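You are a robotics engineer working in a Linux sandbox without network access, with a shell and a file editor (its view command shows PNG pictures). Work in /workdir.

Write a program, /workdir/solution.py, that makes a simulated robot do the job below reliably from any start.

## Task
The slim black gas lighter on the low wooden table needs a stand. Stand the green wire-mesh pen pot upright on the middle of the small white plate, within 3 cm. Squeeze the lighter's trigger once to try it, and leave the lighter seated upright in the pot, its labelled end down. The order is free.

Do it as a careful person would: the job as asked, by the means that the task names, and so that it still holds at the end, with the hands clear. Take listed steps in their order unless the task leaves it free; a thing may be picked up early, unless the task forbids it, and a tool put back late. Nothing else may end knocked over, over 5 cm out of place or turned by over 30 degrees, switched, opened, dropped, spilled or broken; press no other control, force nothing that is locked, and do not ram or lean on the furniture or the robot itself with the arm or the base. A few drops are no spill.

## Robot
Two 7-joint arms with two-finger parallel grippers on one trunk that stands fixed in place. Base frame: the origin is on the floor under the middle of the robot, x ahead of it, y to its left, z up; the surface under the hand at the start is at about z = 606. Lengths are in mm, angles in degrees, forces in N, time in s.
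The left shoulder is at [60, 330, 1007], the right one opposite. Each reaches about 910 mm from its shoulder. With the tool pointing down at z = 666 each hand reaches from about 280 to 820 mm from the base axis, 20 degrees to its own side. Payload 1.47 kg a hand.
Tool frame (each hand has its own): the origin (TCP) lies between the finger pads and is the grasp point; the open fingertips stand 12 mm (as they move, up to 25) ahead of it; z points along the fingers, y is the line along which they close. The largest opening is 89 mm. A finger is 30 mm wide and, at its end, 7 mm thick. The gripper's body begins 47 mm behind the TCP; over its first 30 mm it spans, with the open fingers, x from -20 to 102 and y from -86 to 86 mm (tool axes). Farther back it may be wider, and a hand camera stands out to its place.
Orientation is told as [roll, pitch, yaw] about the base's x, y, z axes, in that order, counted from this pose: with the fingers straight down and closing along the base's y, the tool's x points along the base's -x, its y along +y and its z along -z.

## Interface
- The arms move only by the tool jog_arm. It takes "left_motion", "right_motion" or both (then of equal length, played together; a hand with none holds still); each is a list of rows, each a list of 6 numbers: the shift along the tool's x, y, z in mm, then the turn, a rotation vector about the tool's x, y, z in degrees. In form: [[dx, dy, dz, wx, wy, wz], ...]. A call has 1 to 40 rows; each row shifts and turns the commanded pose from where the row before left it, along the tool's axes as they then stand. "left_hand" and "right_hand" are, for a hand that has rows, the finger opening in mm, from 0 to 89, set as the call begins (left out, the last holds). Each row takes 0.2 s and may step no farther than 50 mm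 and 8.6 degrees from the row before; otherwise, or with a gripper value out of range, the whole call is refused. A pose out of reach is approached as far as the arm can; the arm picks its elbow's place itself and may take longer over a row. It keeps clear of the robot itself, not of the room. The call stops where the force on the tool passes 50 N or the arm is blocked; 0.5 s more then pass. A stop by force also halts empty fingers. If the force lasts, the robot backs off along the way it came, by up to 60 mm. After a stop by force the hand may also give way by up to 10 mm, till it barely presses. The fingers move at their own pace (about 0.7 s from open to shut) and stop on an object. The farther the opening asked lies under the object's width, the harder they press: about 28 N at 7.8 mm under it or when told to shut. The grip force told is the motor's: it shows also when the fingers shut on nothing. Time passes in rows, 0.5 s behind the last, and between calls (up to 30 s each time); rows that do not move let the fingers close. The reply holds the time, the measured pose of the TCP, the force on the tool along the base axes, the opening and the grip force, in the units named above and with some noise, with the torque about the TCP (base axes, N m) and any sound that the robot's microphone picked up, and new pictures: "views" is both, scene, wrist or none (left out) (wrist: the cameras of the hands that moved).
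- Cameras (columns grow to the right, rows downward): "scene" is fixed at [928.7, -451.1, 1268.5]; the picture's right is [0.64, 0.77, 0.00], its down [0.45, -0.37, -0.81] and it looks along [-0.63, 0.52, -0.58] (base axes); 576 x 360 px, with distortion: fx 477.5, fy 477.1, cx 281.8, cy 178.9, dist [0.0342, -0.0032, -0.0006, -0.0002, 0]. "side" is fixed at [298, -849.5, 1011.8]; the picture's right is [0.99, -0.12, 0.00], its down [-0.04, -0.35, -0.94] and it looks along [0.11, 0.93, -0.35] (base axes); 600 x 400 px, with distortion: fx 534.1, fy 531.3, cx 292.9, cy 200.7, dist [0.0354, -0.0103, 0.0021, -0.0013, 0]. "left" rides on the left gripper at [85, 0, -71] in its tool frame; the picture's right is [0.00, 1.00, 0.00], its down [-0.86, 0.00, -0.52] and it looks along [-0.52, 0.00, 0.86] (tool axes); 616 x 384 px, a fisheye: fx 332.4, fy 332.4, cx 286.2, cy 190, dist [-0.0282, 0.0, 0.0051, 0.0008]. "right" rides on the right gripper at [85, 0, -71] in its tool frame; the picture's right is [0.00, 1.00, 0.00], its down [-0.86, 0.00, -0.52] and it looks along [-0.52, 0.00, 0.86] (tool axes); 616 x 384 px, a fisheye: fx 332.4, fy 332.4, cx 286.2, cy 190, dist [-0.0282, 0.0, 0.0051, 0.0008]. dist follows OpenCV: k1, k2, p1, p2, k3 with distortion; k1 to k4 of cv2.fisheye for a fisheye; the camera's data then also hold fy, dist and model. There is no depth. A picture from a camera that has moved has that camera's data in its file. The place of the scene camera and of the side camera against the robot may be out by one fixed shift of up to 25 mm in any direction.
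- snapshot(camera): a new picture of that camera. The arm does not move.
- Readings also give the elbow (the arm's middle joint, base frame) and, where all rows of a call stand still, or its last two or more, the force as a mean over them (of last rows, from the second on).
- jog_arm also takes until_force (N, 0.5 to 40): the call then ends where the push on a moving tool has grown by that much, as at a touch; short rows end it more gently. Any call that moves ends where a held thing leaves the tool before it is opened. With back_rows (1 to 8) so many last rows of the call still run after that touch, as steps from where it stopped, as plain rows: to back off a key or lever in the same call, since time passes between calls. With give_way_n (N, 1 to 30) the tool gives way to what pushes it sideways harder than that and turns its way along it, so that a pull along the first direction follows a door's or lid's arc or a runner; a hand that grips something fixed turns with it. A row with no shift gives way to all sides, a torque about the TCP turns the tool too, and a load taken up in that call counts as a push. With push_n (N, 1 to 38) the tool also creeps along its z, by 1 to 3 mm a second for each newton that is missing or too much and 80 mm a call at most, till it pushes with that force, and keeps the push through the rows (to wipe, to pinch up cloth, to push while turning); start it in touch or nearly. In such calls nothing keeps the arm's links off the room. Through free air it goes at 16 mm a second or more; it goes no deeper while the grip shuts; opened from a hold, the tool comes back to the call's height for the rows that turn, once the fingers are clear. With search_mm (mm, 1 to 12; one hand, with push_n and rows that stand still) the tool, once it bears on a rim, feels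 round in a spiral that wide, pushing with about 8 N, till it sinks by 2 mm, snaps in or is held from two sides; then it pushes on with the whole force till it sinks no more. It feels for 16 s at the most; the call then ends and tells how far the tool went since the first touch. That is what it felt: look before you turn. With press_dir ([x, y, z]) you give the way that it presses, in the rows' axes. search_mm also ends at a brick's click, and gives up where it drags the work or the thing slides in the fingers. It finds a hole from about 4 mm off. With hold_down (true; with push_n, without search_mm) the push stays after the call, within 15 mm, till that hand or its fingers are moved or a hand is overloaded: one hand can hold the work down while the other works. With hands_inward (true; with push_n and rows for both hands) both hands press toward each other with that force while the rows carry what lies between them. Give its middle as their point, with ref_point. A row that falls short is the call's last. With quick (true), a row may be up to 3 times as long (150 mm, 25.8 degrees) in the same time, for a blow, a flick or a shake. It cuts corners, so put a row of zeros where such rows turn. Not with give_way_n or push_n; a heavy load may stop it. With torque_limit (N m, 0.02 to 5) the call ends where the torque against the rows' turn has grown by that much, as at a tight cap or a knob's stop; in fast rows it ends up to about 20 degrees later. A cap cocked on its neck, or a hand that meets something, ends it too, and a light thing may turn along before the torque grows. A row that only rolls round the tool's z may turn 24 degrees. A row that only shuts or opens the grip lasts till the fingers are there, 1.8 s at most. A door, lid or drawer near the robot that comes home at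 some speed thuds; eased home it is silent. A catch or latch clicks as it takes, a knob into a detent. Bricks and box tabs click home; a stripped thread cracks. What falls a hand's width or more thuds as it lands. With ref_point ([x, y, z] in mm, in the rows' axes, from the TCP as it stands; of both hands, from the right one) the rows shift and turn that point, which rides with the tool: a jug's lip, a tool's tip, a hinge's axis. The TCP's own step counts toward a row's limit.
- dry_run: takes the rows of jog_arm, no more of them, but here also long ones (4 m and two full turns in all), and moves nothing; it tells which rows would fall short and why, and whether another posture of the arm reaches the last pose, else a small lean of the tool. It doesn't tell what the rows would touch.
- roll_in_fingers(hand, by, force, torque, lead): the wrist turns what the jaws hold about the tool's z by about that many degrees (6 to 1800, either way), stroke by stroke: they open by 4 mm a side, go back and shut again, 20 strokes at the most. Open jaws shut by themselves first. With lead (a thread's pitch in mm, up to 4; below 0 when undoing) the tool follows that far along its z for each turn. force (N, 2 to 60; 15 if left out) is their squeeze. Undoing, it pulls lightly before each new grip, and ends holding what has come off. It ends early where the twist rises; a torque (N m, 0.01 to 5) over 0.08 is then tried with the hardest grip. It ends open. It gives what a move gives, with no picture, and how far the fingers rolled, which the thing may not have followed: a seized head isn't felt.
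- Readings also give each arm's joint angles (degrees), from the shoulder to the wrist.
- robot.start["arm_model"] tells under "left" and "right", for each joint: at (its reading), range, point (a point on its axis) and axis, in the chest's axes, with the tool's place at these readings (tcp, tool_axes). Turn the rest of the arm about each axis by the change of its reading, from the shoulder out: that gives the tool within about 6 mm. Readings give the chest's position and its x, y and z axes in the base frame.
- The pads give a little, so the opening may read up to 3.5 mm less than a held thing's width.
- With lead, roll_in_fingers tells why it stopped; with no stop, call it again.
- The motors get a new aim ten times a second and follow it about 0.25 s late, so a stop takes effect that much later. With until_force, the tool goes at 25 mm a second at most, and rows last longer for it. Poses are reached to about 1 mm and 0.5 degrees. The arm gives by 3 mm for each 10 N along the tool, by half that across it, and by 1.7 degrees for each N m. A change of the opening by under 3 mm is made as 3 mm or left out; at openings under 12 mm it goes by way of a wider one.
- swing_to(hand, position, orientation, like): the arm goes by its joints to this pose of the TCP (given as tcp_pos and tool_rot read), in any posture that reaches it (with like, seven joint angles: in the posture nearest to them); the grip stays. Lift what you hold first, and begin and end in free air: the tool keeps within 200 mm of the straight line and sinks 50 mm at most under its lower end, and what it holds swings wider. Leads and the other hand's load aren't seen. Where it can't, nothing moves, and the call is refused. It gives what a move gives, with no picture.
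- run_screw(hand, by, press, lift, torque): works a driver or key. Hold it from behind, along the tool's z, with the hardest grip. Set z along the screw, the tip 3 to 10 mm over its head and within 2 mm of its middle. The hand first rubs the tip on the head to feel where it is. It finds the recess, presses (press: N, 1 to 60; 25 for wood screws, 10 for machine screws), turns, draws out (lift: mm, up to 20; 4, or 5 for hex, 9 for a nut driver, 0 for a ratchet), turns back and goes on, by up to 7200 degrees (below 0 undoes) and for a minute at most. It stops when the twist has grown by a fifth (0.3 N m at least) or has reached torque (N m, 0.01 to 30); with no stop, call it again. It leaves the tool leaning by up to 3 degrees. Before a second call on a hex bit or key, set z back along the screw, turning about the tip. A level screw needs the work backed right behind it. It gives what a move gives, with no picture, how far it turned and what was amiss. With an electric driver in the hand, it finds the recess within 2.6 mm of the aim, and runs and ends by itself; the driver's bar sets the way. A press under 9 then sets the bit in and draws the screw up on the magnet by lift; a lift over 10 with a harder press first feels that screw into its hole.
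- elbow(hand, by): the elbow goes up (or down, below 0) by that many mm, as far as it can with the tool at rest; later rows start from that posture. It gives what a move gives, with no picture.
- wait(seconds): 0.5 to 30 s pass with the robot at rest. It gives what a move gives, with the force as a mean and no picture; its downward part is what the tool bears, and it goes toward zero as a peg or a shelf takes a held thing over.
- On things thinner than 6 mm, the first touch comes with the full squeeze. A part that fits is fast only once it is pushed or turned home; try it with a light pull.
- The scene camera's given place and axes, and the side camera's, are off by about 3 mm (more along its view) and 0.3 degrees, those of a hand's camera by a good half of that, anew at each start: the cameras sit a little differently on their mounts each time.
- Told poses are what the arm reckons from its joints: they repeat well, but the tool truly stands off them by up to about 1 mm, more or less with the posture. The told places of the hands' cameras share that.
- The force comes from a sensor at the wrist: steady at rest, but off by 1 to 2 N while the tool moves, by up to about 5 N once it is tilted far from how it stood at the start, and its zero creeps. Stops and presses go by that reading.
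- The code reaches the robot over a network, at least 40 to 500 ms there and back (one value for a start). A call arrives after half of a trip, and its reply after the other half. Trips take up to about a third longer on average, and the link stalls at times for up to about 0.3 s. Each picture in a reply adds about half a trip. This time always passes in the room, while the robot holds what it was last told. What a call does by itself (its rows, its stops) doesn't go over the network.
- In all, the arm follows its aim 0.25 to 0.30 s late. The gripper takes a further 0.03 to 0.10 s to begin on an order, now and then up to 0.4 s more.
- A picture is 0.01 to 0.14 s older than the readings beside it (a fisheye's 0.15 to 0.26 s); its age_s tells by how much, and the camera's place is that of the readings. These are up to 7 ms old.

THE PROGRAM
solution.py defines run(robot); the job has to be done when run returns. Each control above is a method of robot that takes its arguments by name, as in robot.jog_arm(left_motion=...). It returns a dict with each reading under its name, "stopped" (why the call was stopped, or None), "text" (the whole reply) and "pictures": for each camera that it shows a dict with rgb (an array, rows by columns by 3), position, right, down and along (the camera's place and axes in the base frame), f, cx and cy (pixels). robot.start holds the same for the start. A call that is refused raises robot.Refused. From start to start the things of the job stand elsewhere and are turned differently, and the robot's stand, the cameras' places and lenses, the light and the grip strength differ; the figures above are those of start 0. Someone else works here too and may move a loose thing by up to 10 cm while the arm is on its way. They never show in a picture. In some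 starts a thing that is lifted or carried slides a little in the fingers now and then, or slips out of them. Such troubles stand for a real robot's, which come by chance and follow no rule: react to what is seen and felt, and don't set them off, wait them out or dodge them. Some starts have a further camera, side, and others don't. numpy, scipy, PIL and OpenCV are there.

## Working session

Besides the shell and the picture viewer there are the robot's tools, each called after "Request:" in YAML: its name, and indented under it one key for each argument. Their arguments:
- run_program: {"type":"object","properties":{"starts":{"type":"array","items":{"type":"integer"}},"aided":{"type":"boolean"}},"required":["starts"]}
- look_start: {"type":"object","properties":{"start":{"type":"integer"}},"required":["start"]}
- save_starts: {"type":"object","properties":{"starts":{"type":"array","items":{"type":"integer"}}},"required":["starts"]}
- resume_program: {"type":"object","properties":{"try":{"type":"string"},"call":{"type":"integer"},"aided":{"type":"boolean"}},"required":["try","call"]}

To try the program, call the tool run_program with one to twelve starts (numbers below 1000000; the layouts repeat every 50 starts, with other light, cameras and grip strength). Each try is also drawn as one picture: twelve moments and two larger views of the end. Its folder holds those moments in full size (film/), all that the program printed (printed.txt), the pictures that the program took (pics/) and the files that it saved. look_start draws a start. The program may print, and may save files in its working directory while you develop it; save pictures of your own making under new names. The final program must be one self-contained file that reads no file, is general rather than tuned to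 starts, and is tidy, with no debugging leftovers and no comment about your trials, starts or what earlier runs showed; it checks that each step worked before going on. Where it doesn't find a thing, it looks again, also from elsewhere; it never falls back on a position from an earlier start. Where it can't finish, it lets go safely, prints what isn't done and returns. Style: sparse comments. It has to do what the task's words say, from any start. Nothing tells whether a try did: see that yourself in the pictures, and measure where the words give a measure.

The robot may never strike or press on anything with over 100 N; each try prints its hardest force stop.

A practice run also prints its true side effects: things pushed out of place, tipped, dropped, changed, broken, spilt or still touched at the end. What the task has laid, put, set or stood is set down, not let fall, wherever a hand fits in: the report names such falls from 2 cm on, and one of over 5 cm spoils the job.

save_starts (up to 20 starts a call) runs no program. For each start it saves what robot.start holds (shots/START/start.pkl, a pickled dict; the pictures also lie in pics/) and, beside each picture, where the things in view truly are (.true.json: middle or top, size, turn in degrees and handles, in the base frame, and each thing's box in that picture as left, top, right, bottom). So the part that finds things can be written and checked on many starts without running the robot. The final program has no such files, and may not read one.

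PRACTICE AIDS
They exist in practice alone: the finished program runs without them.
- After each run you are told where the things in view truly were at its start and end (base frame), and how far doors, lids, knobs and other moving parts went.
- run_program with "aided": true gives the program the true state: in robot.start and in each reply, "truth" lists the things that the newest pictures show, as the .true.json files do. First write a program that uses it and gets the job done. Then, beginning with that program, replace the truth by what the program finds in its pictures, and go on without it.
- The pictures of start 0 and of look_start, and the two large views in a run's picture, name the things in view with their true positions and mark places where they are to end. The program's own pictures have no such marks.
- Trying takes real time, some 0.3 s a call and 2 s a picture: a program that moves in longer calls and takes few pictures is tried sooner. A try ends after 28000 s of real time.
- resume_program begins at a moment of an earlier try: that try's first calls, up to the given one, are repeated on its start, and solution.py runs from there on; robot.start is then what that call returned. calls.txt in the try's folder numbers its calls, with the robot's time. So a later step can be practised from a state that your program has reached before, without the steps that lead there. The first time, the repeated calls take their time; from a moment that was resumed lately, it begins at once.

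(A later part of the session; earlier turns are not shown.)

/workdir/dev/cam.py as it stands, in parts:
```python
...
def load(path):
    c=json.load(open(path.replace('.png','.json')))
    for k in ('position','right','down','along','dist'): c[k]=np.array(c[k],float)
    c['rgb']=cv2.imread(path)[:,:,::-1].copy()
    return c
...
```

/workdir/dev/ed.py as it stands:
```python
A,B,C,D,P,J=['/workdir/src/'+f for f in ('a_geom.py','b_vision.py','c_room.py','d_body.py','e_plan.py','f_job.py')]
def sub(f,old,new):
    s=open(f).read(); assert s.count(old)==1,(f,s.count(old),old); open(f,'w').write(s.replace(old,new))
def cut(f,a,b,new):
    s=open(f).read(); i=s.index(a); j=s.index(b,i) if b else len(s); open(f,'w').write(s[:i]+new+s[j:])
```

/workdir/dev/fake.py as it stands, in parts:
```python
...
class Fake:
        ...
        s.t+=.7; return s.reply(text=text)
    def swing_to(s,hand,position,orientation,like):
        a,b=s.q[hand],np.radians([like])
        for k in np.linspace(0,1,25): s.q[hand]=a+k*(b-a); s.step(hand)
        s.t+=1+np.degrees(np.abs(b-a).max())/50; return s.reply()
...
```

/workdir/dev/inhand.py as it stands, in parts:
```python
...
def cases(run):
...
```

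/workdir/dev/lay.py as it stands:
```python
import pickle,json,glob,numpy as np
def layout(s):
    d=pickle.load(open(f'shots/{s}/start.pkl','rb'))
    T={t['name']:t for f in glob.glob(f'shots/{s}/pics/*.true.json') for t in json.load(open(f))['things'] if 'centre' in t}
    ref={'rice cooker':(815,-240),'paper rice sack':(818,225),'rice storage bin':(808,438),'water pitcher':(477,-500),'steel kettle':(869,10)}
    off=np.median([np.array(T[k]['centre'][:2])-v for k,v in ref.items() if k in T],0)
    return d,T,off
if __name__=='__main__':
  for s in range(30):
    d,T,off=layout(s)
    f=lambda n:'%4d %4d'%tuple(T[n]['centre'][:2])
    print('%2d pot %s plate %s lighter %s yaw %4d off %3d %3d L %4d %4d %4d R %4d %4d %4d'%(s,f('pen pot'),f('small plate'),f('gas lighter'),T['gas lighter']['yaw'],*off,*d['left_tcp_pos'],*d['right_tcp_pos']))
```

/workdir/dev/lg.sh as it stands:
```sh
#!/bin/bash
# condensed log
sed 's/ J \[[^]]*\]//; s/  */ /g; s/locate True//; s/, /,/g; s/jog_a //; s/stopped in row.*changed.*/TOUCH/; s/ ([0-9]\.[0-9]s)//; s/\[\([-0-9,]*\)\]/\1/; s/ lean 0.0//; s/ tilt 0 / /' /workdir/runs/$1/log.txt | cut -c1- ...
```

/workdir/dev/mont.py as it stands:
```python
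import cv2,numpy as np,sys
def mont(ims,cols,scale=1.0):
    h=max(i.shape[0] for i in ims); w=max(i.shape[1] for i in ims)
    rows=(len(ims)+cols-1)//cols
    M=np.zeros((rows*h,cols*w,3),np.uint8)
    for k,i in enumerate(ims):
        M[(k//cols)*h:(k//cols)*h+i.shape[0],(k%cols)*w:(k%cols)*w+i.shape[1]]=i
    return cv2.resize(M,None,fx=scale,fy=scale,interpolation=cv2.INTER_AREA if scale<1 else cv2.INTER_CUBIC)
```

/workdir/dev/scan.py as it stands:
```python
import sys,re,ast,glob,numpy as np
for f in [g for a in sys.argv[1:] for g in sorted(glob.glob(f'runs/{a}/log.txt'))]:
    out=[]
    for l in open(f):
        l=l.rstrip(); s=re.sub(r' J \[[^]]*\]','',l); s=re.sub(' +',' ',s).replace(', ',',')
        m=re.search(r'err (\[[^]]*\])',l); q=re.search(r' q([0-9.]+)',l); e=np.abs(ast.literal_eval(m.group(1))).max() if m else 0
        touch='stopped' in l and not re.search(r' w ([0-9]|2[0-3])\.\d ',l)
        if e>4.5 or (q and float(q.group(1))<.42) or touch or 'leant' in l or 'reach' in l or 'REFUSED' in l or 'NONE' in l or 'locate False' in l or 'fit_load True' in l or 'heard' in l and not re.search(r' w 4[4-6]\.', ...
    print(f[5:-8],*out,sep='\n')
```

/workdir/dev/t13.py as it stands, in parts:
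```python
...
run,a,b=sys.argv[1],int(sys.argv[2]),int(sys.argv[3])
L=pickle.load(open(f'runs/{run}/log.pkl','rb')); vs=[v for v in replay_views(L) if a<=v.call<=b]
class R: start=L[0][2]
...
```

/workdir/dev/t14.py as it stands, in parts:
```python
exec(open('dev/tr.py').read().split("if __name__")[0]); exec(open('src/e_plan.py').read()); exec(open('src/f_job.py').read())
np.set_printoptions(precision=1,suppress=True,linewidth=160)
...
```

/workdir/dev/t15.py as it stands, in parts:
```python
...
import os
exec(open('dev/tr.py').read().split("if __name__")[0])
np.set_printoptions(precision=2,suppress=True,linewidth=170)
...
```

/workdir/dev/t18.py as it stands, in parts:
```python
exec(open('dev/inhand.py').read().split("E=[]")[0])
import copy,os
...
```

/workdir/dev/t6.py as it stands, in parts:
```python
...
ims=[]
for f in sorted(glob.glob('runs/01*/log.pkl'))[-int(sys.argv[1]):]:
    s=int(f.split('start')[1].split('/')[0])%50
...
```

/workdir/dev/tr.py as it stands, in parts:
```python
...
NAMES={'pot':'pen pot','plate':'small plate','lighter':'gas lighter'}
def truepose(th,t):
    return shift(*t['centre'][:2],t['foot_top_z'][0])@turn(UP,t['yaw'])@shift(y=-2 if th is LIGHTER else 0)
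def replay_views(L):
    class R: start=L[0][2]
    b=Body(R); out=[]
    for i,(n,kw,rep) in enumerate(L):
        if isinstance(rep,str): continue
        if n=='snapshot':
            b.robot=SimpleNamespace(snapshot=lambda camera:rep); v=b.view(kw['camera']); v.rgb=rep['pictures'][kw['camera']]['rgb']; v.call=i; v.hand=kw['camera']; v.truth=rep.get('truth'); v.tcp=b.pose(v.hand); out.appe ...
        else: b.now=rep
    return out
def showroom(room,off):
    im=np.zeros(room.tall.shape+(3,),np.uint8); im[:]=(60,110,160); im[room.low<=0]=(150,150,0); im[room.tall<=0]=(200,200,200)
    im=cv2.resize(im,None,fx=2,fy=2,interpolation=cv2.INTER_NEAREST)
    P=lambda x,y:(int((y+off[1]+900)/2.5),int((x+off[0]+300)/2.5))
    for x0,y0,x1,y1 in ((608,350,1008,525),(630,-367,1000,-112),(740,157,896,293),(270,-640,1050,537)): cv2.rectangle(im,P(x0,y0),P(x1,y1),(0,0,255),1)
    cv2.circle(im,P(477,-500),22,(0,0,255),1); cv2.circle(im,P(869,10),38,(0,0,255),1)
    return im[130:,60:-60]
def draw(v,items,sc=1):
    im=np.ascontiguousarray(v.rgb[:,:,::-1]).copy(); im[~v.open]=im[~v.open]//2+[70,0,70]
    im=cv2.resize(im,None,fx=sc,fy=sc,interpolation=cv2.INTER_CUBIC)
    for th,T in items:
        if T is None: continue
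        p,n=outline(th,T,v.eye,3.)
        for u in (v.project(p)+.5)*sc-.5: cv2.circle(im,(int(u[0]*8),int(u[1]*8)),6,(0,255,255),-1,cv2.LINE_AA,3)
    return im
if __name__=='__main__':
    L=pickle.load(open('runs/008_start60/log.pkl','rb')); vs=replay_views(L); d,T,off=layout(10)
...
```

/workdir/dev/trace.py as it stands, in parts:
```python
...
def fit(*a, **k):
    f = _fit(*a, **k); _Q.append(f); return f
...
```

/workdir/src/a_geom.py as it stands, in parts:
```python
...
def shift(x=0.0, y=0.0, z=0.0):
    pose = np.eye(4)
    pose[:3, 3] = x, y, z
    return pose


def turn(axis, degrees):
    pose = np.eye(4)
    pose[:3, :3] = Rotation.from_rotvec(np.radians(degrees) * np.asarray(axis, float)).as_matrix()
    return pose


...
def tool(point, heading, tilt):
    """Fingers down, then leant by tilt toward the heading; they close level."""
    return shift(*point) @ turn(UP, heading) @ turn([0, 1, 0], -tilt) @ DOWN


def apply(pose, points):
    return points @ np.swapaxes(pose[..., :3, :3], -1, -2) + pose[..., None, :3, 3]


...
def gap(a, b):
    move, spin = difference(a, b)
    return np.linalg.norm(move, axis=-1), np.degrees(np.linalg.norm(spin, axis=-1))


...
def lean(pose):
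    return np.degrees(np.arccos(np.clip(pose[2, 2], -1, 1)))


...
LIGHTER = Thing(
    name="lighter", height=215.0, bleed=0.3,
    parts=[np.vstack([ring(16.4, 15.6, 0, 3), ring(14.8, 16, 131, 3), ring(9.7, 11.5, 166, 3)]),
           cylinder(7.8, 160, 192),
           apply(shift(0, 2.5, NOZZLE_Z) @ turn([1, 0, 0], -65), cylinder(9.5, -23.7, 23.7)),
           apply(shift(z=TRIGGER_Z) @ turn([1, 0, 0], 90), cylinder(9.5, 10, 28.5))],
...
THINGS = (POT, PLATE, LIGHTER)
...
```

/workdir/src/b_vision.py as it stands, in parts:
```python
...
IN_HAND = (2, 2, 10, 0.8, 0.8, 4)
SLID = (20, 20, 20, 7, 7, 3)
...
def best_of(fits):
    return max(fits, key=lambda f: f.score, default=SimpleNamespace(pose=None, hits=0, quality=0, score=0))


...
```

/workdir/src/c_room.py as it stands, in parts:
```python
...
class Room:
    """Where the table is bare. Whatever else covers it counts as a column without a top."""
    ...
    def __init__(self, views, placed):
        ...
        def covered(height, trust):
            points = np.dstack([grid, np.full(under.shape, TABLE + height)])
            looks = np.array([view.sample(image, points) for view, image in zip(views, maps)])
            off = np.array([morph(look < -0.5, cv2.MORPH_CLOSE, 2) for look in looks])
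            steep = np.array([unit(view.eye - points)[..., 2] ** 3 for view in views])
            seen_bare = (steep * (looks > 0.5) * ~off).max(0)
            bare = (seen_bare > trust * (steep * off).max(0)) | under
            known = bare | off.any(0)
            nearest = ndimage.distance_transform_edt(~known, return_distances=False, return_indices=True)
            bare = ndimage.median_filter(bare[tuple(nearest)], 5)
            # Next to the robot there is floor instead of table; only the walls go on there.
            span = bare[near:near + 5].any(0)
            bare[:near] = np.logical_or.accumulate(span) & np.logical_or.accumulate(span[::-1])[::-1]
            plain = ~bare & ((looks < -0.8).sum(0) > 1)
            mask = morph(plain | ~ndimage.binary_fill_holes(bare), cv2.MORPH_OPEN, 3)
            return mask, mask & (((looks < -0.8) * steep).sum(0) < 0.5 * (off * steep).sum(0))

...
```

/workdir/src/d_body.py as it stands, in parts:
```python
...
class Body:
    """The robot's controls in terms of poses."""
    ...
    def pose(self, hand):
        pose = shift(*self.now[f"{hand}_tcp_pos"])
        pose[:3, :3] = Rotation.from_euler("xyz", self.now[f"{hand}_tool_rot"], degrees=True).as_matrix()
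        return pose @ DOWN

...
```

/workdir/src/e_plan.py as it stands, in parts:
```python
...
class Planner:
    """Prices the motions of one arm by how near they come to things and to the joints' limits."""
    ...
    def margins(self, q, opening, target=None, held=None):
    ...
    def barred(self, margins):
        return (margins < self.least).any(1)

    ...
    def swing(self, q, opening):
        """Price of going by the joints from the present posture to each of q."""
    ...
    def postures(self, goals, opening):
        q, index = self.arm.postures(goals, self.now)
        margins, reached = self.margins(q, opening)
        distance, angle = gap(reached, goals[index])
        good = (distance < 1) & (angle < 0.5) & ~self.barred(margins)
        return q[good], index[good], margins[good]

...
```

Request:
run_program:
  starts: [83,82,128]
  aided: true

```text
start 83: the program ran to its end; ended at 197 s after 89 calls; force stops 0; side effects: none; picture: runs/019_start83/film.png
truly, at the start (base frame, mm): pen pot middle [354.0, -184.0, 655.0], turned -114.0 degrees; small plate middle [372.0, -23.0, 616.0], turned 117.0 degrees; gas lighter middle [642.0, 313.0, 714.0], turned 172.0 degrees; gas lighter trigger middle [645.0, 338.0, 731.0], slid to -0.0 (shut 0.0, open 2.0); pen pot top [354.0, -184.0, 610.0], turned -114.0 degrees; rice cooker menu key middle [663.0, -190.0, 756.0], slid to -0.0 (shut 0.0, open 2.0); rice cooker stop key middle [704.0, -129.0, 768.0], slid to -0.0 (shut 0.0, open 2.0); rice cooker cook key middle [704.0, -251.0, 768.0], slid to -0.0 (shut 0.0, open 2.0); rice cooker lid release button middle [784.0, -190.0, 790.0], slid to -0.0 (shut 0.0, open 2.0); rice cooker middle [815.0, -190.0, 693.0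], turned -90.0 degrees; large measuring beaker middle [672.0, 490.0, 1108.0], turned 0.0 degrees; rice cooker lid middle [863.0, -190.0, 766.0], turned to 1.1 degrees (shut 0.0, open 85.0); rice bin lid middle [808.0, 488.0, 999.0], turned 0.0 degrees; paper rice sack middle [818.0, 275.0, 815.0], turned -12.0 degrees; kettle lid middle [850.0, 65.0, 797.0], turned 0.0 degrees; brown rice bag middle [715.0, 488.0, 719.0], turned 0.0 degrees
truly, at the end (base frame, mm): pen pot middle [372.0, -23.0, 664.0], turned -117.0 degrees; small plate middle [372.0, -23.0, 616.0], turned 117.0 degrees; gas lighter middle [370.0, -24.0, 726.0], turned 119.0 degrees; gas lighter trigger middle [392.0, -11.0, 744.0], slid to -0.0 (shut 0.0, open 2.0); pen pot top [373.0, -23.0, 619.0], turned -117.0 degrees; water pitcher lid middle [450.0, -450.0, 832.0], turned to -0.0 degrees (shut 0.0, open 100.0); water pitcher middle [477.0, -450.0, 719.0], turned 0.0 degrees; rice cooker menu key middle [663.0, -190.0, 756.0], slid to -0.0 (shut 0.0, open 2.0); large measuring beaker middle [672.0, 490.0, 1108.0], turned 0.0 degrees; rice cooker cook key middle [704.0, -251.0, 768.0], slid to -0.0 (shut 0.0, open 2.0); rice cooker stop key middle [704.0, -129.0, 768.0], slid to -0.0 (shut 0.0, open 2.0); brown rice bag middle [715.0, 488.0, 719.0], turned 0.0 degrees; rice cooker lid release button middle [784.0, -190.0, 790.0], slid to -0.0 (shut 0.0, open 2.0); rice bin lid middle [808.0, 488.0, 999.0], turned 0.0 degrees
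truly, parts that move: gas lighter trigger slides from 0 (shut) to 2 (open) mm: -0 at the start, -0 to 1.8 on the way, -0 at the end; rice cooker menu key slides from 0 (shut) to 2 (open) mm: -0 at the start, -0 to -0 on the way, -0 at the end; rice cooker stop key slides from 0 (shut) to 2 (open) mm: -0 at the start, -0 to -0 on the way, -0 at the end; rice cooker cook key slides from 0 (shut) to 2 (open) mm: -0 at the start, -0 to -0 on the way, -0 at the end; rice cooker lid release button slides from 0 (shut) to 2 (open) mm: -0 at the start, -0 to -0 on the way, -0 at the end; rice cooker lid turns from 0 (shut) to 85 (open) degrees: 1.1 at the start, 1.1 to 1.1 on the way, 1.1 at the end; water pitcher lid turns from 0 (shut) to 100 (open) degrees: -0 at the start, -0 to -0 on the way, -0 at the end
The job is done.
cpu 18 s, 90 calls

start 82: the program ran to its end; ended at 154 s after 85 calls; force stops 0; side effects: none; picture: runs/019_start82/film.png
truly, at the start (base frame, mm): pen pot middle [307.0, -282.0, 655.0], turned -90.0 degrees; small plate middle [394.0, -138.0, 616.0], turned -144.0 degrees; gas lighter middle [510.0, 147.0, 714.0], turned -122.0 degrees; gas lighter trigger middle [488.0, 160.0, 731.0], slid to -0.0 (shut 0.0, open 2.0); pen pot top [307.0, -282.0, 610.0], turned -90.0 degrees; water pitcher lid middle [450.0, -500.0, 832.0], turned to -0.0 degrees (shut 0.0, open 100.0); rice cooker menu key middle [663.0, -240.0, 756.0], slid to -0.0 (shut 0.0, open 2.0); water pitcher middle [477.0, -500.0, 719.0], turned 0.0 degrees; rice cooker stop key middle [704.0, -179.0, 768.0], slid to -0.0 (shut 0.0, open 2.0); rice cooker cook key middle [704.0, -301.0, 768.0], slid to -0.0 (shut 0.0, open 2.0); paper rice sack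 middle [818.0, 225.0, 815.0], turned -12.0 degrees; kettle lid middle [850.0, 15.0, 797.0], turned 0.0 degrees; large measuring beaker middle [672.0, 440.0, 1108.0], turned 0.0 degrees
truly, at the end (base frame, mm): pen pot middle [394.0, -138.0, 664.0], turned -98.0 degrees; small plate middle [394.0, -138.0, 616.0], turned -144.0 degrees; gas lighter middle [394.0, -140.0, 726.0], turned -119.0 degrees; gas lighter trigger middle [372.0, -127.0, 744.0], slid to -0.0 (shut 0.0, open 2.0); pen pot top [394.0, -137.0, 619.0], turned -98.0 degrees; water pitcher lid middle [450.0, -500.0, 832.0], turned to -0.0 degrees (shut 0.0, open 100.0); large measuring beaker middle [672.0, 440.0, 1108.0], turned 0.0 degrees; water pitcher middle [477.0, -500.0, 719.0], turned 0.0 degrees; rice cooker menu key middle [663.0, -240.0, 756.0], slid to -0.0 (shut 0.0, open 2.0); brown rice bag middle [715.0, 438.0, 719.0], turned 0.0 degrees; rice bin lid middle [808.0, 438.0, 999.0], turned 0.0 degrees; rice cooker cook key middle [704.0, -301.0, 768.0], slid to -0.0 (shut 0.0, open 2.0)
truly, parts that move: gas lighter trigger slides from 0 (shut) to 2 (open) mm: -0 at the start, -0 to 1.8 on the way, -0 at the end; water pitcher lid turns from 0 (shut) to 100 (open) degrees: -0 at the start, -0 to -0 on the way, -0 at the end; rice cooker menu key slides from 0 (shut) to 2 (open) mm: -0 at the start, -0 to -0 on the way, -0 at the end; rice cooker stop key slides from 0 (shut) to 2 (open) mm: -0 at the start, -0 to -0 on the way, -0 at the end; rice cooker cook key slides from 0 (shut) to 2 (open) mm: -0 at the start, -0 to -0 on the way, -0 at the end; rice cooker lid release button slides from 0 (shut) to 2 (open) mm: -0 at the start, -0 to -0 on the way, -0 at the end; rice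 cooker lid turns from 0 (shut) to 85 (open) degrees: 1.1 at the start, 1.1 to 1.1 on the way, 1.1 at the end
The job is done.
cpu 17 s, 86 calls

start 128: the program ran to its end; ended at 233 s after 101 calls; force stops 0; side effects: none; picture: runs/019_start128/film.png
truly, at the start (base frame, mm): pen pot middle [323.0, -164.0, 655.0], turned 161.0 degrees; small plate middle [275.0, -4.0, 616.0], turned -66.0 degrees; gas lighter middle [619.0, 258.0, 714.0], turned -141.0 degrees; gas lighter trigger middle [602.0, 278.0, 731.0], slid to -0.0 (shut 0.0, open 2.0); pen pot top [323.0, -164.0, 610.0], turned 161.0 degrees; rice cooker menu key middle [613.0, -190.0, 756.0], slid to -0.0 (shut 0.0, open 2.0); rice cooker stop key middle [654.0, -129.0, 768.0], slid to -0.0 (shut 0.0, open 2.0); water pitcher lid middle [400.0, -450.0, 832.0], turned to -0.0 degrees (shut 0.0, open 100.0); rice cooker cook key middle [654.0, -251.0, 768.0], slid to -0.0 (shut 0.0, open 2.0); water pitcher middle [427.0, -450.0, 719.0], turned 0.0 degrees; rice cooker lid release button middle [734.0, -190.0, 790.0], slid to -0.0 (shut 0.0, open 2.0); rice cooker middle [765.0, -190.0, 693.0], turned -90.0 degrees
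truly, at the end (base frame, mm): pen pot middle [275.0, -3.0, 663.0], turned 62.0 degrees; small plate middle [275.0, -3.0, 616.0], turned -66.0 degrees; gas lighter middle [281.0, -9.0, 726.0], turned 148.0 degrees; gas lighter trigger middle [296.0, 13.0, 742.0], slid to -0.0 (shut 0.0, open 2.0); pen pot top [272.0, -4.0, 619.0], turned 62.0 degrees; rice cooker menu key middle [613.0, -190.0, 756.0], slid to -0.0 (shut 0.0, open 2.0); rice cooker stop key middle [654.0, -129.0, 768.0], slid to -0.0 (shut 0.0, open 2.0); large measuring beaker middle [622.0, 490.0, 1108.0], turned 0.0 degrees; rice cooker cook key middle [654.0, -251.0, 768.0], slid to -0.0 (shut 0.0, open 2.0); paper rice sack middle [768.0, 275.0, 815.0], turned -12.0 degrees; water pitcher lid middle [400.0, -450.0, 832.0], turned to -0.0 degrees (shut 0.0, open 100.0)
truly, parts that move: gas lighter trigger slides from 0 (shut) to 2 (open) mm: -0 at the start, -0 to 1.8 on the way, -0 at the end; rice cooker menu key slides from 0 (shut) to 2 (open) mm: -0 at the start, -0 to -0 on the way, -0 at the end; rice cooker stop key slides from 0 (shut) to 2 (open) mm: -0 at the start, -0 to -0 on the way, -0 at the end; water pitcher lid turns from 0 (shut) to 100 (open) degrees: -0 at the start, -0 to -0 on the way, -0 at the end; rice cooker cook key slides from 0 (shut) to 2 (open) mm: -0 at the start, -0 to -0 on the way, -0 at the end; rice cooker lid release button slides from 0 (shut) to 2 (open) mm: -0 at the start, -0 to -0 on the way, -0 at the end; rice cooker lid turns from 0 (shut) to 85 (open) degrees: 1.1 at the start, 1.1 to 1.1 on the way, 1.1 at the end
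The right arm finds no way aside.
Looking again: the pot is not where it was.
The right arm finds no way aside.
The job is done.
cpu 19 s, 102 calls
```

```bash
cd /workdir && python dev/scan.py '019_*'; for r in 83 82; do dev/lg.sh 019_start$r 150 | grep -B3 -A1 'fit_load [A-Za-z]*3'; done; dev/lg.sh 019_start128 150
```

```text
019_start128
The right arm finds no way aside.
Looking again: the pot is not where it was.
 fit_load True2 pot at [264,0,700] lean 7.6 | err [-2.6,0.9,-2.6] tilt 8 best q0.80 n19 slid [8.2 7.4] (0.3s)
 fit_load True2 pot at [272,-1,701] lean 5.0 | err [-2.5,1.7,-2.4] tilt 5 best q0.82 n19 slid [8.4 7.7] (0.3s)
 locate True lighter at [284,-4,725] lean 3.8 | err [2.7,6.4,-1.4] tilt 4 dyaw 4 q0.55 h97 n8 (0.3s)
 locate True lighter at [283,-4,725] lean 4.0 | err [2.2,6.2,-1.4] tilt 4 dyaw 5 q0.56 h97 n8 (0.3s)
 #95 t223 jog_a r [292,1,750] w 48.0 F [0.4,-0.5,1.3] heard: click
The right arm finds no way aside.
019_start82
019_start83
 fit_load False2 lighter at 445,68,734 lean 0.4 | err [-1.6,-1.5,1.4] dyaw 0 best q0.79 n19 slid [1. 0.6]
 #56 t123 swing r 510,-160,965 w 88.8 F [0.0,-0.3,0.1]
 #58 t126 swing r 400,-270,965 w 88.8 F [0.2,-0.2,0.2]
 fit_load False3 lighter at 446,69,734 lean 0.3 | err [-0.8,-1.4,0.8] dyaw 0 best q0.84 n19 slid [1.1 0.5]
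 fit_load False2 lighter at 446,69,734 lean 0.4 | err [-1.5,-1.3,1.3] dyaw 0 best q0.79 n19 slid [1.4 0.6]
 fit_load False2 lighter at 441,-28,734 lean 0.6 | err [0.7,-2.4,-1.4] tilt 1 dyaw -1 best q0.83 n19 slid [1.1 0.9]
 #52 t96 swing r 510,-250,965 w 88.7 F [0.5,-0.3,-0.4]
 #54 t98 swing r 330,-340,965 w 88.7 F [0.6,-0.1,-0.8]
 fit_load False3 lighter at 442,-29,733 lean 0.6 | err [1.6,-1.9,-0.8] tilt 1 dyaw -1 best q0.88 n19 slid [0.7 1.5]
 fit_load False2 lighter at 441,-29,734 lean 0.6 | err [0.8,-1.7,-0.3] tilt 1 dyaw -1 best q0.83 n19 slid [0.9 0.9]
 #1 t2 swing l 440,190,965 w 88.8 F [0.1,-0.2,0.1]
 #2 t4 swing r 440,-190,965 w 88.8 F [0.0,-0.1,0.2]
  plate at 277,-5,616 | err [2.3,-0.9,-0.0] q0.60 h79 n6
  pot at 325,-164,655 | err [1.6,-0.1,-0.1] q0.82 h148 n5
  lighter at 618,255,713 lean 0.1 | err [-1.3,-2.7,-0.7] dyaw -3 q0.84 h215 n13
 #5 t13 swing l 540,150,965 w 88.8 F [0.7,-0.2,0.0]
 #6 t20 swing r 540,-150,965 w 88.8 F [-0.3,0.0,0.2]
  plate at 277,-4,616 | err [2.0,-0.5,0.0] q0.70 h254 n7
  pot at 324,-164,655 | err [1.2,0.2,-0.1] q0.83 h329 n7
  lighter at 617,255,713 lean 0.1 | err [-1.9,-2.6,-0.8] dyaw -2 q0.80 h310 n21
 #9 t27 swing l 400,320,964 w 88.8 F [0.5,-0.5,0.2]
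  plate at 277,-4,616 | err [1.8,-0.3,0.0] q0.78 h460 n7
  pot at 324,-164,655 | err [1.2,0.3,-0.1] q0.80 h465 n7
  lighter at 618,256,713 lean 0.1 | err [-1.5,-2.1,-0.9] dyaw -1 q0.81 h432 n21
 #12 t33 swing l 400,340,965 w 88.8 F [0.6,-0.2,-0.5]
The right arm finds no way aside.
 plan_pick pot->plate left cost 4.5 tilt 15
 #13 t37 swing l 298,-131,920 w 88.8 F [0.6,0.3,0.4]
 #14 t40 l 298,-131,920 w 36.0 F [0.7,0.2,0.4]
 #15 t48 l 298,-131,758 w 36.0 F [0.4,-0.5,0.1]
  pot at 359,-225,655 | err [-2.6,-0.4,-0.3] q0.63 h119 n1
Looking again: the pot is not where it was.
 #18 t52 l 306,-117,816 w 36.0 F [0.5,-0.3,0.2]
 #19 t54 l 307,-117,920 w 36.0 F [0.2,-0.7,0.0]
 #20 t56 l 307,-117,919 w 88.4 F [0.5,-0.4,-0.1]
 #21 t58 swing l 329,341,966 w 88.4 F [0.5,-0.7,0.1]
  plate at 276,-4,616 | err [1.2,0.2,-0.0] q0.87 h209 n1
  pot at 362,-225,655 | err [-0.0,0.4,-0.0] q0.49 h97 n1
  lighter at 621,255,713 | err [2.4,-2.7,-0.5] dyaw 5 q0.65 h86 n8
 plan_pick pot->plate left cost 6.1 tilt 15
 #24 t65 swing l 323,-209,920 w 88.4 F [0.5,-0.2,0.8]
 #25 t67 l 323,-209,920 w 35.6 F [0.3,-0.2,0.7]
 #26 t75 l 323,-208,758 w 35.6 F [0.5,-0.5,0.5]
  pot at 361,-226,655 | err [-0.7,-1.4,-0.3] q0.74 h127 n1
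 #29 t81 l 322,-227,700 w 35.6 F [0.1,-0.3,0.6]
 #30 t83 l 322,-227,699 w 8.4 F [0.4,-0.2,0.6]
 #31 t89 l 319,-77,746 w 7.6 F [0.6,-0.8,-1.4]
 fit_load False2 pot at 311,-113,700 lean 1.9 | err [-1.4,-0.1,-2.2] tilt 6 best q0.89 n19 slid [7.4 2.1]
  plate at 273,-4,616 | err [-2.0,0.3,-0.1] q0.78 h105 n1
 #34 t94 l 276,35,748 w 7.2 F [0.6,-0.4,-1.3]
 fit_load True2 pot at 264,0,700 lean 7.6 | err [-2.6,0.9,-2.6] tilt 8 best q0.80 n19 slid [8.2 7.4]
 #37 t97 swing r 510,-161,965 w 88.8 F [0.5,-0.1,0.0]
 #39 t99 swing r 540,-150,965 w 88.8 F [0.2,-0.2,0.2]
 fit_load False3 pot at 266,-2,702 lean 2.9 | err [-0.8,-0.9,-1.4] tilt 8 best q0.81 n19 slid [8.1 2.8]
  plate at 274,-3,616 | err [-0.9,0.8,-0.2] q0.82 h138 n1
 #40 t102 l 282,34,748 w 7.2 F [0.2,-0.4,-0.9]
 fit_load True2 pot at 272,-1,701 lean 5.0 | err [-2.5,1.7,-2.4] tilt 5 best q0.82 n19 slid [8.4 7.7]
 #43 t105 swing r 510,-160,965 w 88.8 F [0.1,-0.2,0.4]
 #45 t107 swing r 541,-150,965 w 88.8 F [-0.1,0.0,0.3]
 fit_load False3 pot at 274,-3,701 lean 0.1 | err [-0.6,-0.0,-1.5] tilt 5 best q0.83 n19 slid [8.1 2.9]
  plate at 274,-3,616 | err [-0.7,0.9,-0.2] q0.81 h133 n1
 #46 t110 l 283,34,721 w 7.2 F [0.6,-0.2,-0.5]
 #47 t113 l 282,34,709 w 7.2 F [0.7,-0.4,-0.9] TOUCH
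 #48 t115 l 282,34,709 w 7.2 F [0.3,-0.3,-0.9] TOUCH
 #49 t117 l 282,34,709 w 35.2 F [0.4,-0.3,0.1]
 #50 t119 l 295,35,767 w 35.2 F [0.4,-0.5,-0.1]
 #51 t122 l 295,34,920 w 35.2 F [0.5,-0.1,0.0]
 #52 t124 l 295,34,920 w 88.8 F [0.4,-0.4,0.3]
 #53 t128 swing l 400,340,965 w 88.8 F [1.0,-0.5,-0.4]
  plate at 277,-3,616 | err [1.8,-0.1,-0.0] q0.83 h144 n1
  pot at 276,-2,662 lean 3.8 | err [0.7,0.8,-2.2] tilt 4 q0.71 h175 n1
  lighter at 620,256,713 | err [1.1,-1.8,-0.6] dyaw 5 q0.70 h101 n8
 plan_pick lighter->pot left cost 9.3 tilt 15
 #56 t133 swing l 606,263,920 w 88.8 F [0.5,0.0,0.5]
 #57 t135 l 606,263,920 w 52.0 F [0.3,0.0,0.3]
 #58 t139 l 606,263,861 w 52.0 F [0.5,-0.2,0.5]
  lighter at 620,256,713 lean 0.1 | err [0.9,-1.6,-0.7] dyaw -2 q0.64 h98 n8
 #61 t143 l 606,264,860 w 52.0 F [0.4,-0.6,0.7]
  lighter at 620,257,713 lean 0.1 | err [0.5,-1.4,-0.7] dyaw -1 q0.65 h98 n8
 #64 t149 l 620,256,802 w 52.0 F [0.2,-0.1,0.6]
 #65 t151 l 620,256,802 w 21.6 F [0.4,-0.2,1.0]
 #66 t157 l 368,67,822 w 21.6 F [0.6,-0.2,-1.1]
 fit_load False2 lighter at 369,69,731 lean 0.7 | err [0.6,1.5,-2.0] dyaw -6 best q0.75 n19 slid [2.5 4.8]
 #69 t161 swing r 510,-160,965 w 88.8 F [0.4,-0.4,0.1]
 #71 t163 swing r 541,-150,965 w 88.8 F [0.4,-0.1,0.1]
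 fit_load False3 lighter at 369,69,729 lean 0.6 | err [1.4,1.2,-4.4] dyaw -2 best q0.83 n19 slid [4.1 1.5]
 fit_load False2 lighter at 369,69,731 lean 0.7 | err [0.6,1.5,-2.0] dyaw -6 best q0.75 n19 slid [2.1 4.8]
  plate at 276,-3,616 | err [1.1,-0.5,0.0] q0.60 h108 n1
  pot at 276,-3,663 lean 3.7 | err [1.0,-0.1,-0.8] tilt 4 q0.61 h140 n1
 #72 t168 l 272,-5,945 w 21.6 F [0.5,-0.4,-1.0]
 fit_load False2 lighter at 271,-4,850 lean 0.5 | err [-0.6,1.0,-3.4] tilt 2 dyaw 1 best q0.52 n19 slid [5.8 1.5]
  plate at 277,-3,616 | err [2.3,-0.4,-0.0] q0.55 h77 n1
  pot at 275,-3,663 lean 2.4 | err [-0.2,-0.1,-1.2] tilt 4 q0.62 h119 n1
 #75 t172 l 272,-8,950 w 21.6 F [0.4,-0.3,-0.7]
 #76 t178 l 273,-6,834 w 21.6 F [-0.1,-0.4,-0.3]
 #77 t181 l 273,-7,819 w 21.6 F [0.4,-0.3,1.0] TOUCH
 #78 t183 l 274,-7,819 w 21.6 F [0.5,0.2,1.2] TOUCH
 #79 t185 l 274,-7,819 w 51.6 F [0.5,-0.1,0.4]
 #80 t187 l 281,6,877 w 51.6 F [-0.1,0.0,0.0]
 #81 t189 l 281,7,920 w 51.6 F [0.3,-0.1,0.2]
 #82 t191 l 281,7,920 w 88.8 F [0.1,0.0,0.3]
 #83 t198 swing l 400,200,965 w 88.8 F [0.6,-0.5,-0.2]
  plate at 277,-4,616 | err [2.1,-0.6,-0.0] q0.65 h140 n1
  pot at 277,-3,662 lean 3.5 | err [1.6,-0.1,-0.9] tilt 4 q0.58 h138 n1
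  lighter at 283,-8,723 lean 3.7 | err [2.4,1.6,-2.5] tilt 4 dyaw 1 q0.70 h114 n8
 #86 t203 swing r 335,-26,920 w 88.8 F [0.4,-0.4,0.0]
 #87 t204 r 335,-26,920 w 74.8 F [0.6,-0.3,-0.2]
 #88 t212 r 337,-26,783 w 74.8 F [0.5,-0.3,0.0]
  lighter at 284,-4,725 lean 3.8 | err [2.7,6.4,-1.4] tilt 4 dyaw 4 q0.55 h97 n8
 #91 t216 r 335,-23,784 w 74.8 F [0.6,-0.3,-0.1]
  lighter at 283,-4,725 lean 4.0 | err [2.2,6.2,-1.4] tilt 4 dyaw 5 q0.56 h97 n8
 #94 t221 r 292,1,749 w 74.8 F [0.7,-0.2,-0.2]
 #95 t223 r 292,1,750 w 48.0 F [0.4,-0.5,1.3] heard: click
 #96 t225 r 292,1,750 w 74.8 F [0.7,-0.3,0.2]
 #97 t228 r 335,-23,784 w 74.8 F [0.5,-0.1,-0.3]
 #98 t230 r 336,-23,919 w 74.8 F [0.6,-0.5,-0.2]
 #99 t232 r 336,-23,919 w 88.8 F [0.5,-0.5,0.0]
The right arm finds no way aside.
  plate at 276,-3,616 | err [1.5,-0.4,0.0] q0.47 h57 n1
  pot at 277,-3,662 lean 3.3 | err [1.7,-0.4,-0.9] tilt 4 q0.57 h71 n1
  lighter at 283,-7,725 lean 3.3 | err [2.5,2.3,-1.0] tilt 4 dyaw 1 q0.55 h74 n8
The job is done.
cpu 19 s,102 calls
```

```bash
cd /workdir && cat > dev/t20.py <<'E'
exec(open('dev/tr.py').read().split("if __name__")[0]); exec(open('src/e_plan.py').read()); exec(open('src/f_job.py').read())
np.set_printoptions(precision=0,suppress=True,linewidth=160)
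run=sys.argv[1]; L=pickle.load(open(f'runs/{run}/log.pkl','rb')); vs=replay_views(L); d,T,off=layout(int(run.split('start')[1])%50) if int(run.split('start')[1])%50<30 else (None,None,np.zeros(2))
TT={t['name']:t for v in vs[:6] for t in v.truth or [] if 'centre' in t}
placed=[(th,truepose(th,TT[NAMES[th.name]])) for th in THINGS]
ims=[cv2.resize(showroom(Room(vs[:n],placed),off),None,fx=.68,fy=.68) for n in (2,4,6)]+[cv2.resize(draw(v,[]),None,fx=.66,fy=.66) for v in vs[:6]]
cv2.imwrite('v/a.png',mont(ims,3,1))
class R: start=L[0][2]
b=Body(R)
for i,n in ((6,4),(12,6),(99,6)):
    b.now=L[i][2]; p=Planner(b,'right',Room(vs[:n],placed),dict(placed),0); print(i,np.degrees(p.now),p.margins(p.now,89)[0])
    G=np.array([tool([x,-y,965],-h,t) for x,y,t,h in product((330,400),(200,270,340),(-15,-3),(15,0,-25,-50))])
    q,idx=p.arm.postures(G,p.now); m,r=p.margins(q,89); ok=(gap(r,G[idx])[0]<1); print(ok.sum(),'barred by',(m[ok]<p.least).sum(0),'free',(~p.barred(m[ok])).sum())
    q,idx,m=p.postures(G,89)
    if len(q): print('swing min',p.swing(q,89).min())
E
python dev/t20.py 019_start128
```

```text
6 [[ 69.  32. -59.  90.  18.  86. 138.]] [[154.  77. 344. 191. 114.  37.   1. 289. 384. 387.]]
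384 barred by [  0 341   0   0   0  53   0   0   0   0] free 34
swing min 1581.8296748261532
12 [[ 69.  32. -59.  90.  18.  86. 138.]] [[154.  77. 344. 190. 287.  38.   1. 289. 384. 388.]]
384 barred by [  0 341   0   0   0  53   0   0   0   0] free 34
swing min 1581.8264343294484
99 [[ 63.  22. -43. 113.  50.  99.  29.]] [[157.  61. 260. 187.  96.  52.   1. 195. 274. 317.]]
384 barred by [  0 341   0   0   0  54   0   0   0   0] free 34
swing min 1581.9830943784725
```

View /workdir/v/a.png

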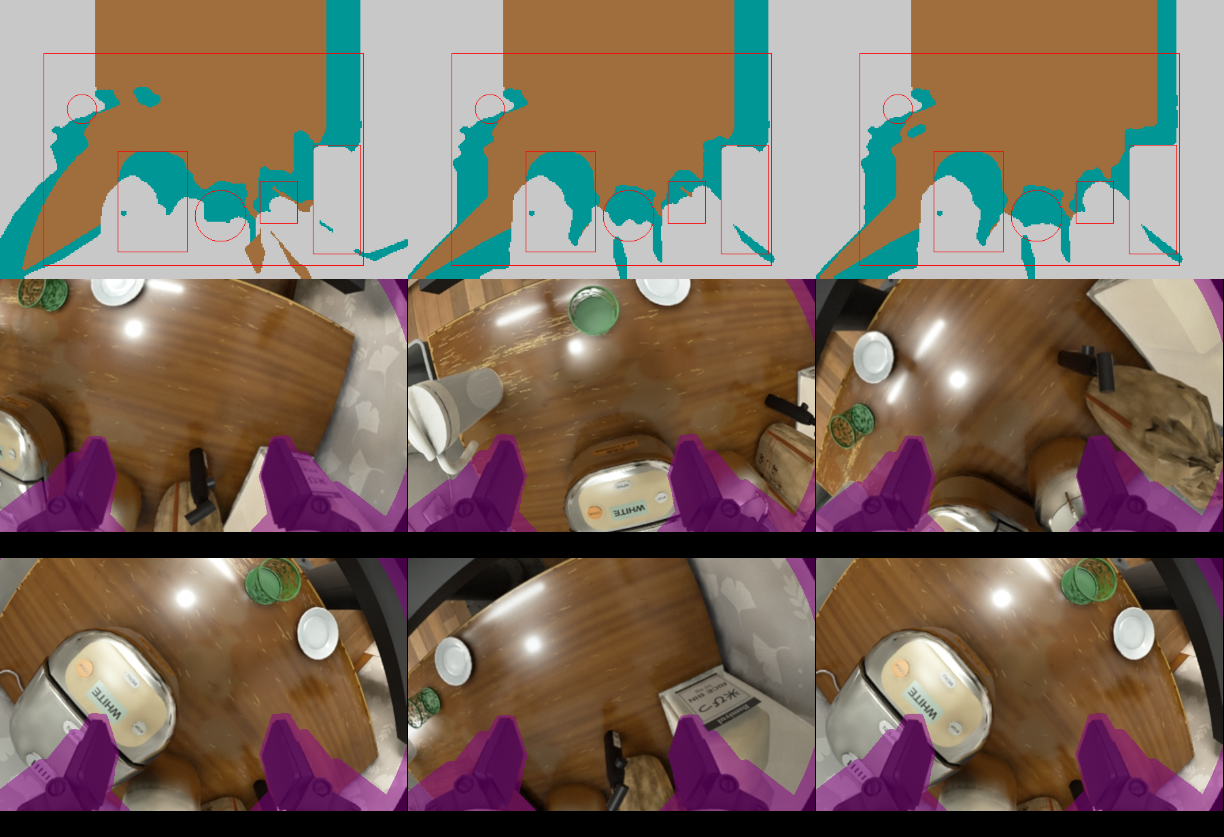

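```bash
cd /workdir && cat > dev/t21.py <<'E'
exec(open('dev/tr.py').read().split("if __name__")[0])
src=open('src/c_room.py').read(); variants=[]
for new in sys.argv[1:]:
    g=dict(globals()); exec(src.replace("bare[near:near + 5].any(0)",new),g); variants.append(g['Room'])
def walls(room,off):
    f=room.tall[int((150+300)/5)]>0; ys=np.nonzero(f)[0]*5-900
    return (int(ys.max()-537-off[1]),int(ys.min()+640-off[1])) if len(ys) else None
out=[]
for f in sorted(glob.glob('runs/01*/log.pkl')):
    L=pickle.load(open(f,'rb')); n=[i for i,e in enumerate(L) if e[0]=='snapshot'][5]; vs=replay_views(L[:n+1])
    TT={t['name']:t for v in vs for t in v.truth or [] if 'centre' in t}
    if 'water pitcher' not in TT: continue
    off=np.array(TT['water pitcher']['centre'][:2])-[477,-500]; placed=[(th,truepose(th,TT[NAMES[th.name]])) for th in THINGS]
    print(f[5:-8].replace('start',''),off.astype(int),*[' '.join('%d/%d'%walls(R(vs[:k],placed),off) for k in (2,6))+' |' for R in variants],flush=True)
E
python dev/t21.py "bare[near:near + 5].any(0)" "bare[near:near + 60].sum(0) > 4" "bare[near:near + 90].sum(0) > 8"
```

```text
010_2 [0 0] -22/-165 -12/5 | -12/-65 -12/5 | -12/10 -12/5 |
010_53 [0 0] -12/15 -12/10 | -12/20 -7/10 | -12/20 -7/10 |
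010_64 [0 0] -12/-175 -12/5 | -12/-260 -12/10 | -12/-260 -12/10 |
011_10 [  0 -50] -12/50 -12/30 | -12/25 -12/15 | -12/20 -12/20 |
011_18 [50 50] -12/-215 -12/-5 | -12/-115 -7/-5 | -12/5 -7/0 |
011_2 [0 0] -22/-165 -12/5 | -12/-65 -12/10 | -12/10 -12/10 |
011_24 [0 0] -12/-90 -7/5 | -7/-50 -7/5 | -7/-10 -7/5 |
011_27 [0 0] -27/210 -22/5 | -17/15 -7/5 | -17/15 -7/10 |
011_28 [-50  50] -37/-310 -12/5 | -12/-310 -12/5 | -12/-310 -12/5 |
012_55 [50  0] -12/-35 -12/0 | -12/-15 -12/0 | -12/-5 -12/0 |
012_66 [0 0] -47/185 -12/185 | -12/5 -12/0 | -12/0 -12/0 |
016_126 [  0 -50] -12/10 -12/10 | 48/-20 -12/15 | 13/-170 -12/5 |
016_66 [0 0] -12/0 -12/0 | -12/0 -12/0 | -12/0 -12/0 |
017_103 [0 0] -12/145 -12/5 | -7/50 -7/5 | -7/-25 -7/5 |
017_110 [  0 -50] -12/30 -7/5 | 8/-30 -7/5 | -2/-175 -7/5 |
017_112 [0 0] -12/0 -12/0 | -12/-75 -12/5 | -12/-220 -12/5 |
017_74 [0 0] -17/5 -12/5 | -2/10 -7/5 | -7/-10 -7/5 |
017_77 [0 0] -17/0 -12/0 | 3/0 -7/0 | -7/-10 -7/0 |
017_78 [-50  50] -17/185 -12/25 | -12/20 -12/5 | -17/-55 -12/5 |
018_30 [0 0] -17/5 -12/5 | -17/-80 -12/10 | -17/-230 -12/10 |
018_31 [50  0] -12/-5 -7/-5 | 13/0 -7/-5 | 18/-5 -7/-5 |
018_32 [0 0] -12/10 -7/10 | 8/15 -7/15 | -2/-15 -7/10 |
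018_33 [ 0 50] -17/-5 -17/-5 | -17/-5 -12/-5 | -17/-5 -17/0 |
018_34 [50 50] 133/0 -12/-5 | 118/0 -7/0 | 98/-60 -7/0 |
019_128 [-50  50] -17/190 -17/190 | -12/30 -12/10 | -17/-60 -12/15 |
019_82 [0 0] -12/0 -12/0 | 3/0 -12/0 | 3/-10 -12/5 |
019_83 [ 0 50] -12/5 -7/5 | -12/5 -7/-15 | -12/-40 -7/5 |
```

```bash
cd /workdir && sed -i 's/for k in (2,6)/for k in (2,4,6)/' dev/t21.py && python dev/t21.py "(bare & known)[near:near + 60].sum(0) > 4" "bare[near:near + 60].sum(0) > 14" "(bare & known)[near:near + 90].sum(0) > 10"
```

```text
010_2 [0 0] -12/10 -12/5 -12/5 | -12/15 -12/10 -12/10 | -12/15 -12/10 -12/10 |
010_53 [0 0] -12/20 -7/10 -7/10 | -12/25 -12/15 -7/15 | -12/20 -12/10 -7/10 |
010_64 [0 0] -12/20 -12/10 -12/10 | -12/-260 -12/10 -12/10 | -12/20 -12/10 -12/10 |
011_10 [  0 -50] -12/25 -12/15 -12/15 | -12/40 -12/20 -12/20 | -12/25 -12/20 -12/20 |
011_18 [50 50] -12/0 -7/-5 -7/-5 | -12/15 -7/0 -7/0 | -12/10 -7/0 -7/0 |
011_2 [0 0] -12/10 -12/10 -12/10 | -12/15 -12/10 -12/10 | -12/15 -12/10 -12/10 |
011_24 [0 0] -12/15 -7/5 -7/5 | -12/15 -7/10 -12/10 | -12/15 -7/5 -7/5 |
011_27 [0 0] -17/15 -7/10 -7/5 | -17/20 -7/15 -7/15 | -17/15 -7/15 -7/15 |
011_28 [-50  50] -12/40 -12/10 -12/5 | -12/-310 -12/35 -12/35 | -12/15 -12/10 -12/10 |
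012_55 [50  0] -12/0 -12/0 -12/0 | -12/5 -12/5 -12/0 | -12/10 -12/0 -12/0 |
012_66 [0 0] -12/5 -12/0 -12/0 | -12/55 -12/55 -12/55 | -12/0 -12/0 -12/0 |
016_126 [  0 -50] -12/25 -17/15 -12/15 | -12/20 -17/20 -12/20 | -17/100 -17/15 -12/5 |
016_66 [0 0] -12/0 -12/0 -12/0 | -12/10 -12/10 -12/10 | -12/5 -12/5 -12/5 |
017_103 [0 0] -12/50 -12/5 -7/5 | -12/60 -12/15 -12/15 | -12/20 -12/15 -7/5 |
017_110 [  0 -50] -12/65 -12/25 -7/5 | -12/40 -12/25 -12/10 | -12/100 -12/25 -7/5 |
017_112 [0 0] -12/5 -12/5 -12/5 | -12/0 -12/10 -12/10 | -12/20 -12/10 -12/5 |
017_74 [0 0] -17/10 -7/5 -7/5 | -17/35 -17/15 -12/10 | -17/20 -12/10 -12/5 |
017_77 [0 0] -17/0 -7/0 -7/0 | -17/15 -12/10 -12/10 | -17/10 -7/5 -7/0 |
017_78 [-50  50] -17/25 -17/20 -12/5 | -17/30 -17/35 -12/20 | -17/55 -17/50 -12/5 |
018_30 [0 0] -17/10 -12/10 -12/10 | -17/0 -12/20 -12/20 | -17/30 -12/15 -12/10 |
018_31 [50  0] -7/0 -7/-5 -7/-5 | -7/10 -12/0 -7/0 | -7/5 -7/0 -7/0 |
018_32 [0 0] -17/15 -7/15 -7/15 | -12/20 -12/20 -7/20 | -17/15 -7/15 -7/10 |
018_33 [ 0 50] -17/-5 -17/-5 -12/-5 | -17/25 -17/10 -17/10 | -17/5 -17/5 -17/0 |
018_34 [50 50] -7/0 -7/0 -7/0 | 78/0 -7/0 -7/0 | -7/0 -7/0 -7/0 |
019_128 [-50  50] -17/35 -17/35 -12/35 | -17/40 -17/30 -12/30 | -17/65 -17/20 -12/20 |
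019_82 [0 0] -12/0 -12/0 -12/0 | -12/10 -12/10 -12/10 | -12/5 -12/5 -12/5 |
019_83 [ 0 50] -12/5 -12/5 -7/-15 | -12/65 -12/5 -7/5 | -12/5 -12/5 -7/5 |
```

```bash
cd /workdir && python - <<'E'
exec(open('dev/ed.py').read())
sub(C,"span = bare[near:near + 5].any(0)","span = (bare & known)[near:near + 60].sum(0) > 4")
E
cat > dev/t22.py <<'E'
exec(open('dev/inhand.py').read().split("E=[]")[0])
np.set_printoptions(precision=1)
for run in sys.argv[1:]:
    L=pickle.load(open(f'{run}/log.pkl','rb')); vs={v.call:v for v in replay_views(L)}
    for i,job,V,t in cases(run):
        load=job.load; th=load.thing; pose=job.body.pose(job.hand); pivot=load.grasp.pose[2,3]
        for views in [V]+([V+[vs[i+2]]] if i+2 in vs and L[i+1][0]=='swing_to' else []):
            kept=fit(th,pose@load.taken,views,IN_HAND,10,pivot)
            free=best_of(fit(th,shift(z=-a)@pose@shift(x=b)@turn([0,1,0],c)@load.taken,views,SLID,16,pivot) for a,b,c in product((0,18),(-18,0,18),(-16,0,16)))
            print(run[9:],i,th.name,len(views),'ratio %.2f'%(free.score/kept.score),np.array(gap(kept.pose,free.pose)),'tilt',t['tilt'],*['%s %.1f'%(apply(f.pose,np.array([[0,2*(th is LIGHTER),th.height/2]]))[0]-t['centre'],lean(f.pose)) for f in (kept,free)])
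E
python dev/t22.py runs/019_*
```

```text
start128 33 pot 2 ratio 1.05 [3.4 1.6] tilt 6 [-1.4 -0.1 -2.2] 1.9 [-3.3  0.7 -3.1] 3.4
start128 36 pot 2 ratio 1.72 [6.1 5.1] tilt 8 [-1.  -1.  -1.2] 2.6 [-2.6  0.9 -2.6] 7.6
start128 36 pot 3 ratio 2.06 [5.1 5.4] tilt 8 [-0.9 -1.  -1.4] 2.9 [-1.3  0.9 -3.1] 8.1
start128 42 pot 2 ratio 1.72 [6.1 5.3] tilt 5 [-0.9 -0.3 -1.3] 0.3 [-2.5  1.7 -2.4] 5.0
start128 42 pot 3 ratio 1.89 [5.2 5.3] tilt 5 [-0.7 -0.  -1.5] 0.1 [-1.4  1.9 -2.8] 5.3
start128 68 lighter 2 ratio 1.03 [5.7 6.6] tilt 0 [ 0.6  1.5 -2. ] 0.7 [ 1.6  3.  -7.6] 0.2
start128 68 lighter 3 ratio 1.02 [0.8 2.9] tilt 0 [ 1.4  1.2 -4.4] 0.5 [ 1.8  2.6 -5.1] 0.6
start128 74 lighter 2 ratio 1.08 [3.  0.5] tilt 2 [-0.6  1.  -3.4] 0.5 [-0.4  2.2 -6.4] 0.8
start82 27 pot 2 ratio 1.15 [1.9 1.8] tilt 1 [-1.   0.1  0.5] 0.6 [-3.9  1.5  0.9] 1.9
start82 30 pot 2 ratio 1.02 [1.5 1.4] tilt 1 [-1.9 -0.6  0.2] 0.5 [-3.9  0.9  0.7] 1.3
start82 51 lighter 2 ratio 1.01 [0.3 0.5] tilt 1 [ 0.7 -2.4 -1.4] 0.6 [ 0.4 -3.  -1.3] 1.0
start82 51 lighter 3 ratio 1.02 [0.5 0.4] tilt 1 [ 1.5 -2.7 -1.9] 0.6 [ 1.7 -3.4 -1.5] 0.9
start82 57 lighter 2 ratio 1.03 [0.5 0.8] tilt 1 [ 0.  -1.9  0.3] 0.7 [-0.5 -2.4  0.8] 1.1
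start83 28 pot 2 ratio 0.97 [1.2 0.8] tilt 1 [-1.2  0.6  0.1] 0.3 [-0.8  1.9  0.4] 1.1
start83 31 pot 2 ratio 1.00 [0.9 2.4] tilt 0 [-1.9  0.7 -0.3] 0.8 [-3.4  1.7 -0.7] 2.7
start83 55 lighter 2 ratio 1.06 [0.6 0.6] tilt 0 [-1.6 -1.5  1.4] 0.4 [-1.9 -2.1  1.9] 0.8
start83 55 lighter 3 ratio 1.03 [0.6 0.5] tilt 0 [-0.8 -1.6  0.9] 0.3 [-1.  -2.3  1.4] 0.8
start83 61 lighter 2 ratio 1.04 [0.4 0.6] tilt 1 [-1.1 -2.5  0.2] 0.6 [-1.1 -3.1  0.6] 1.0
```

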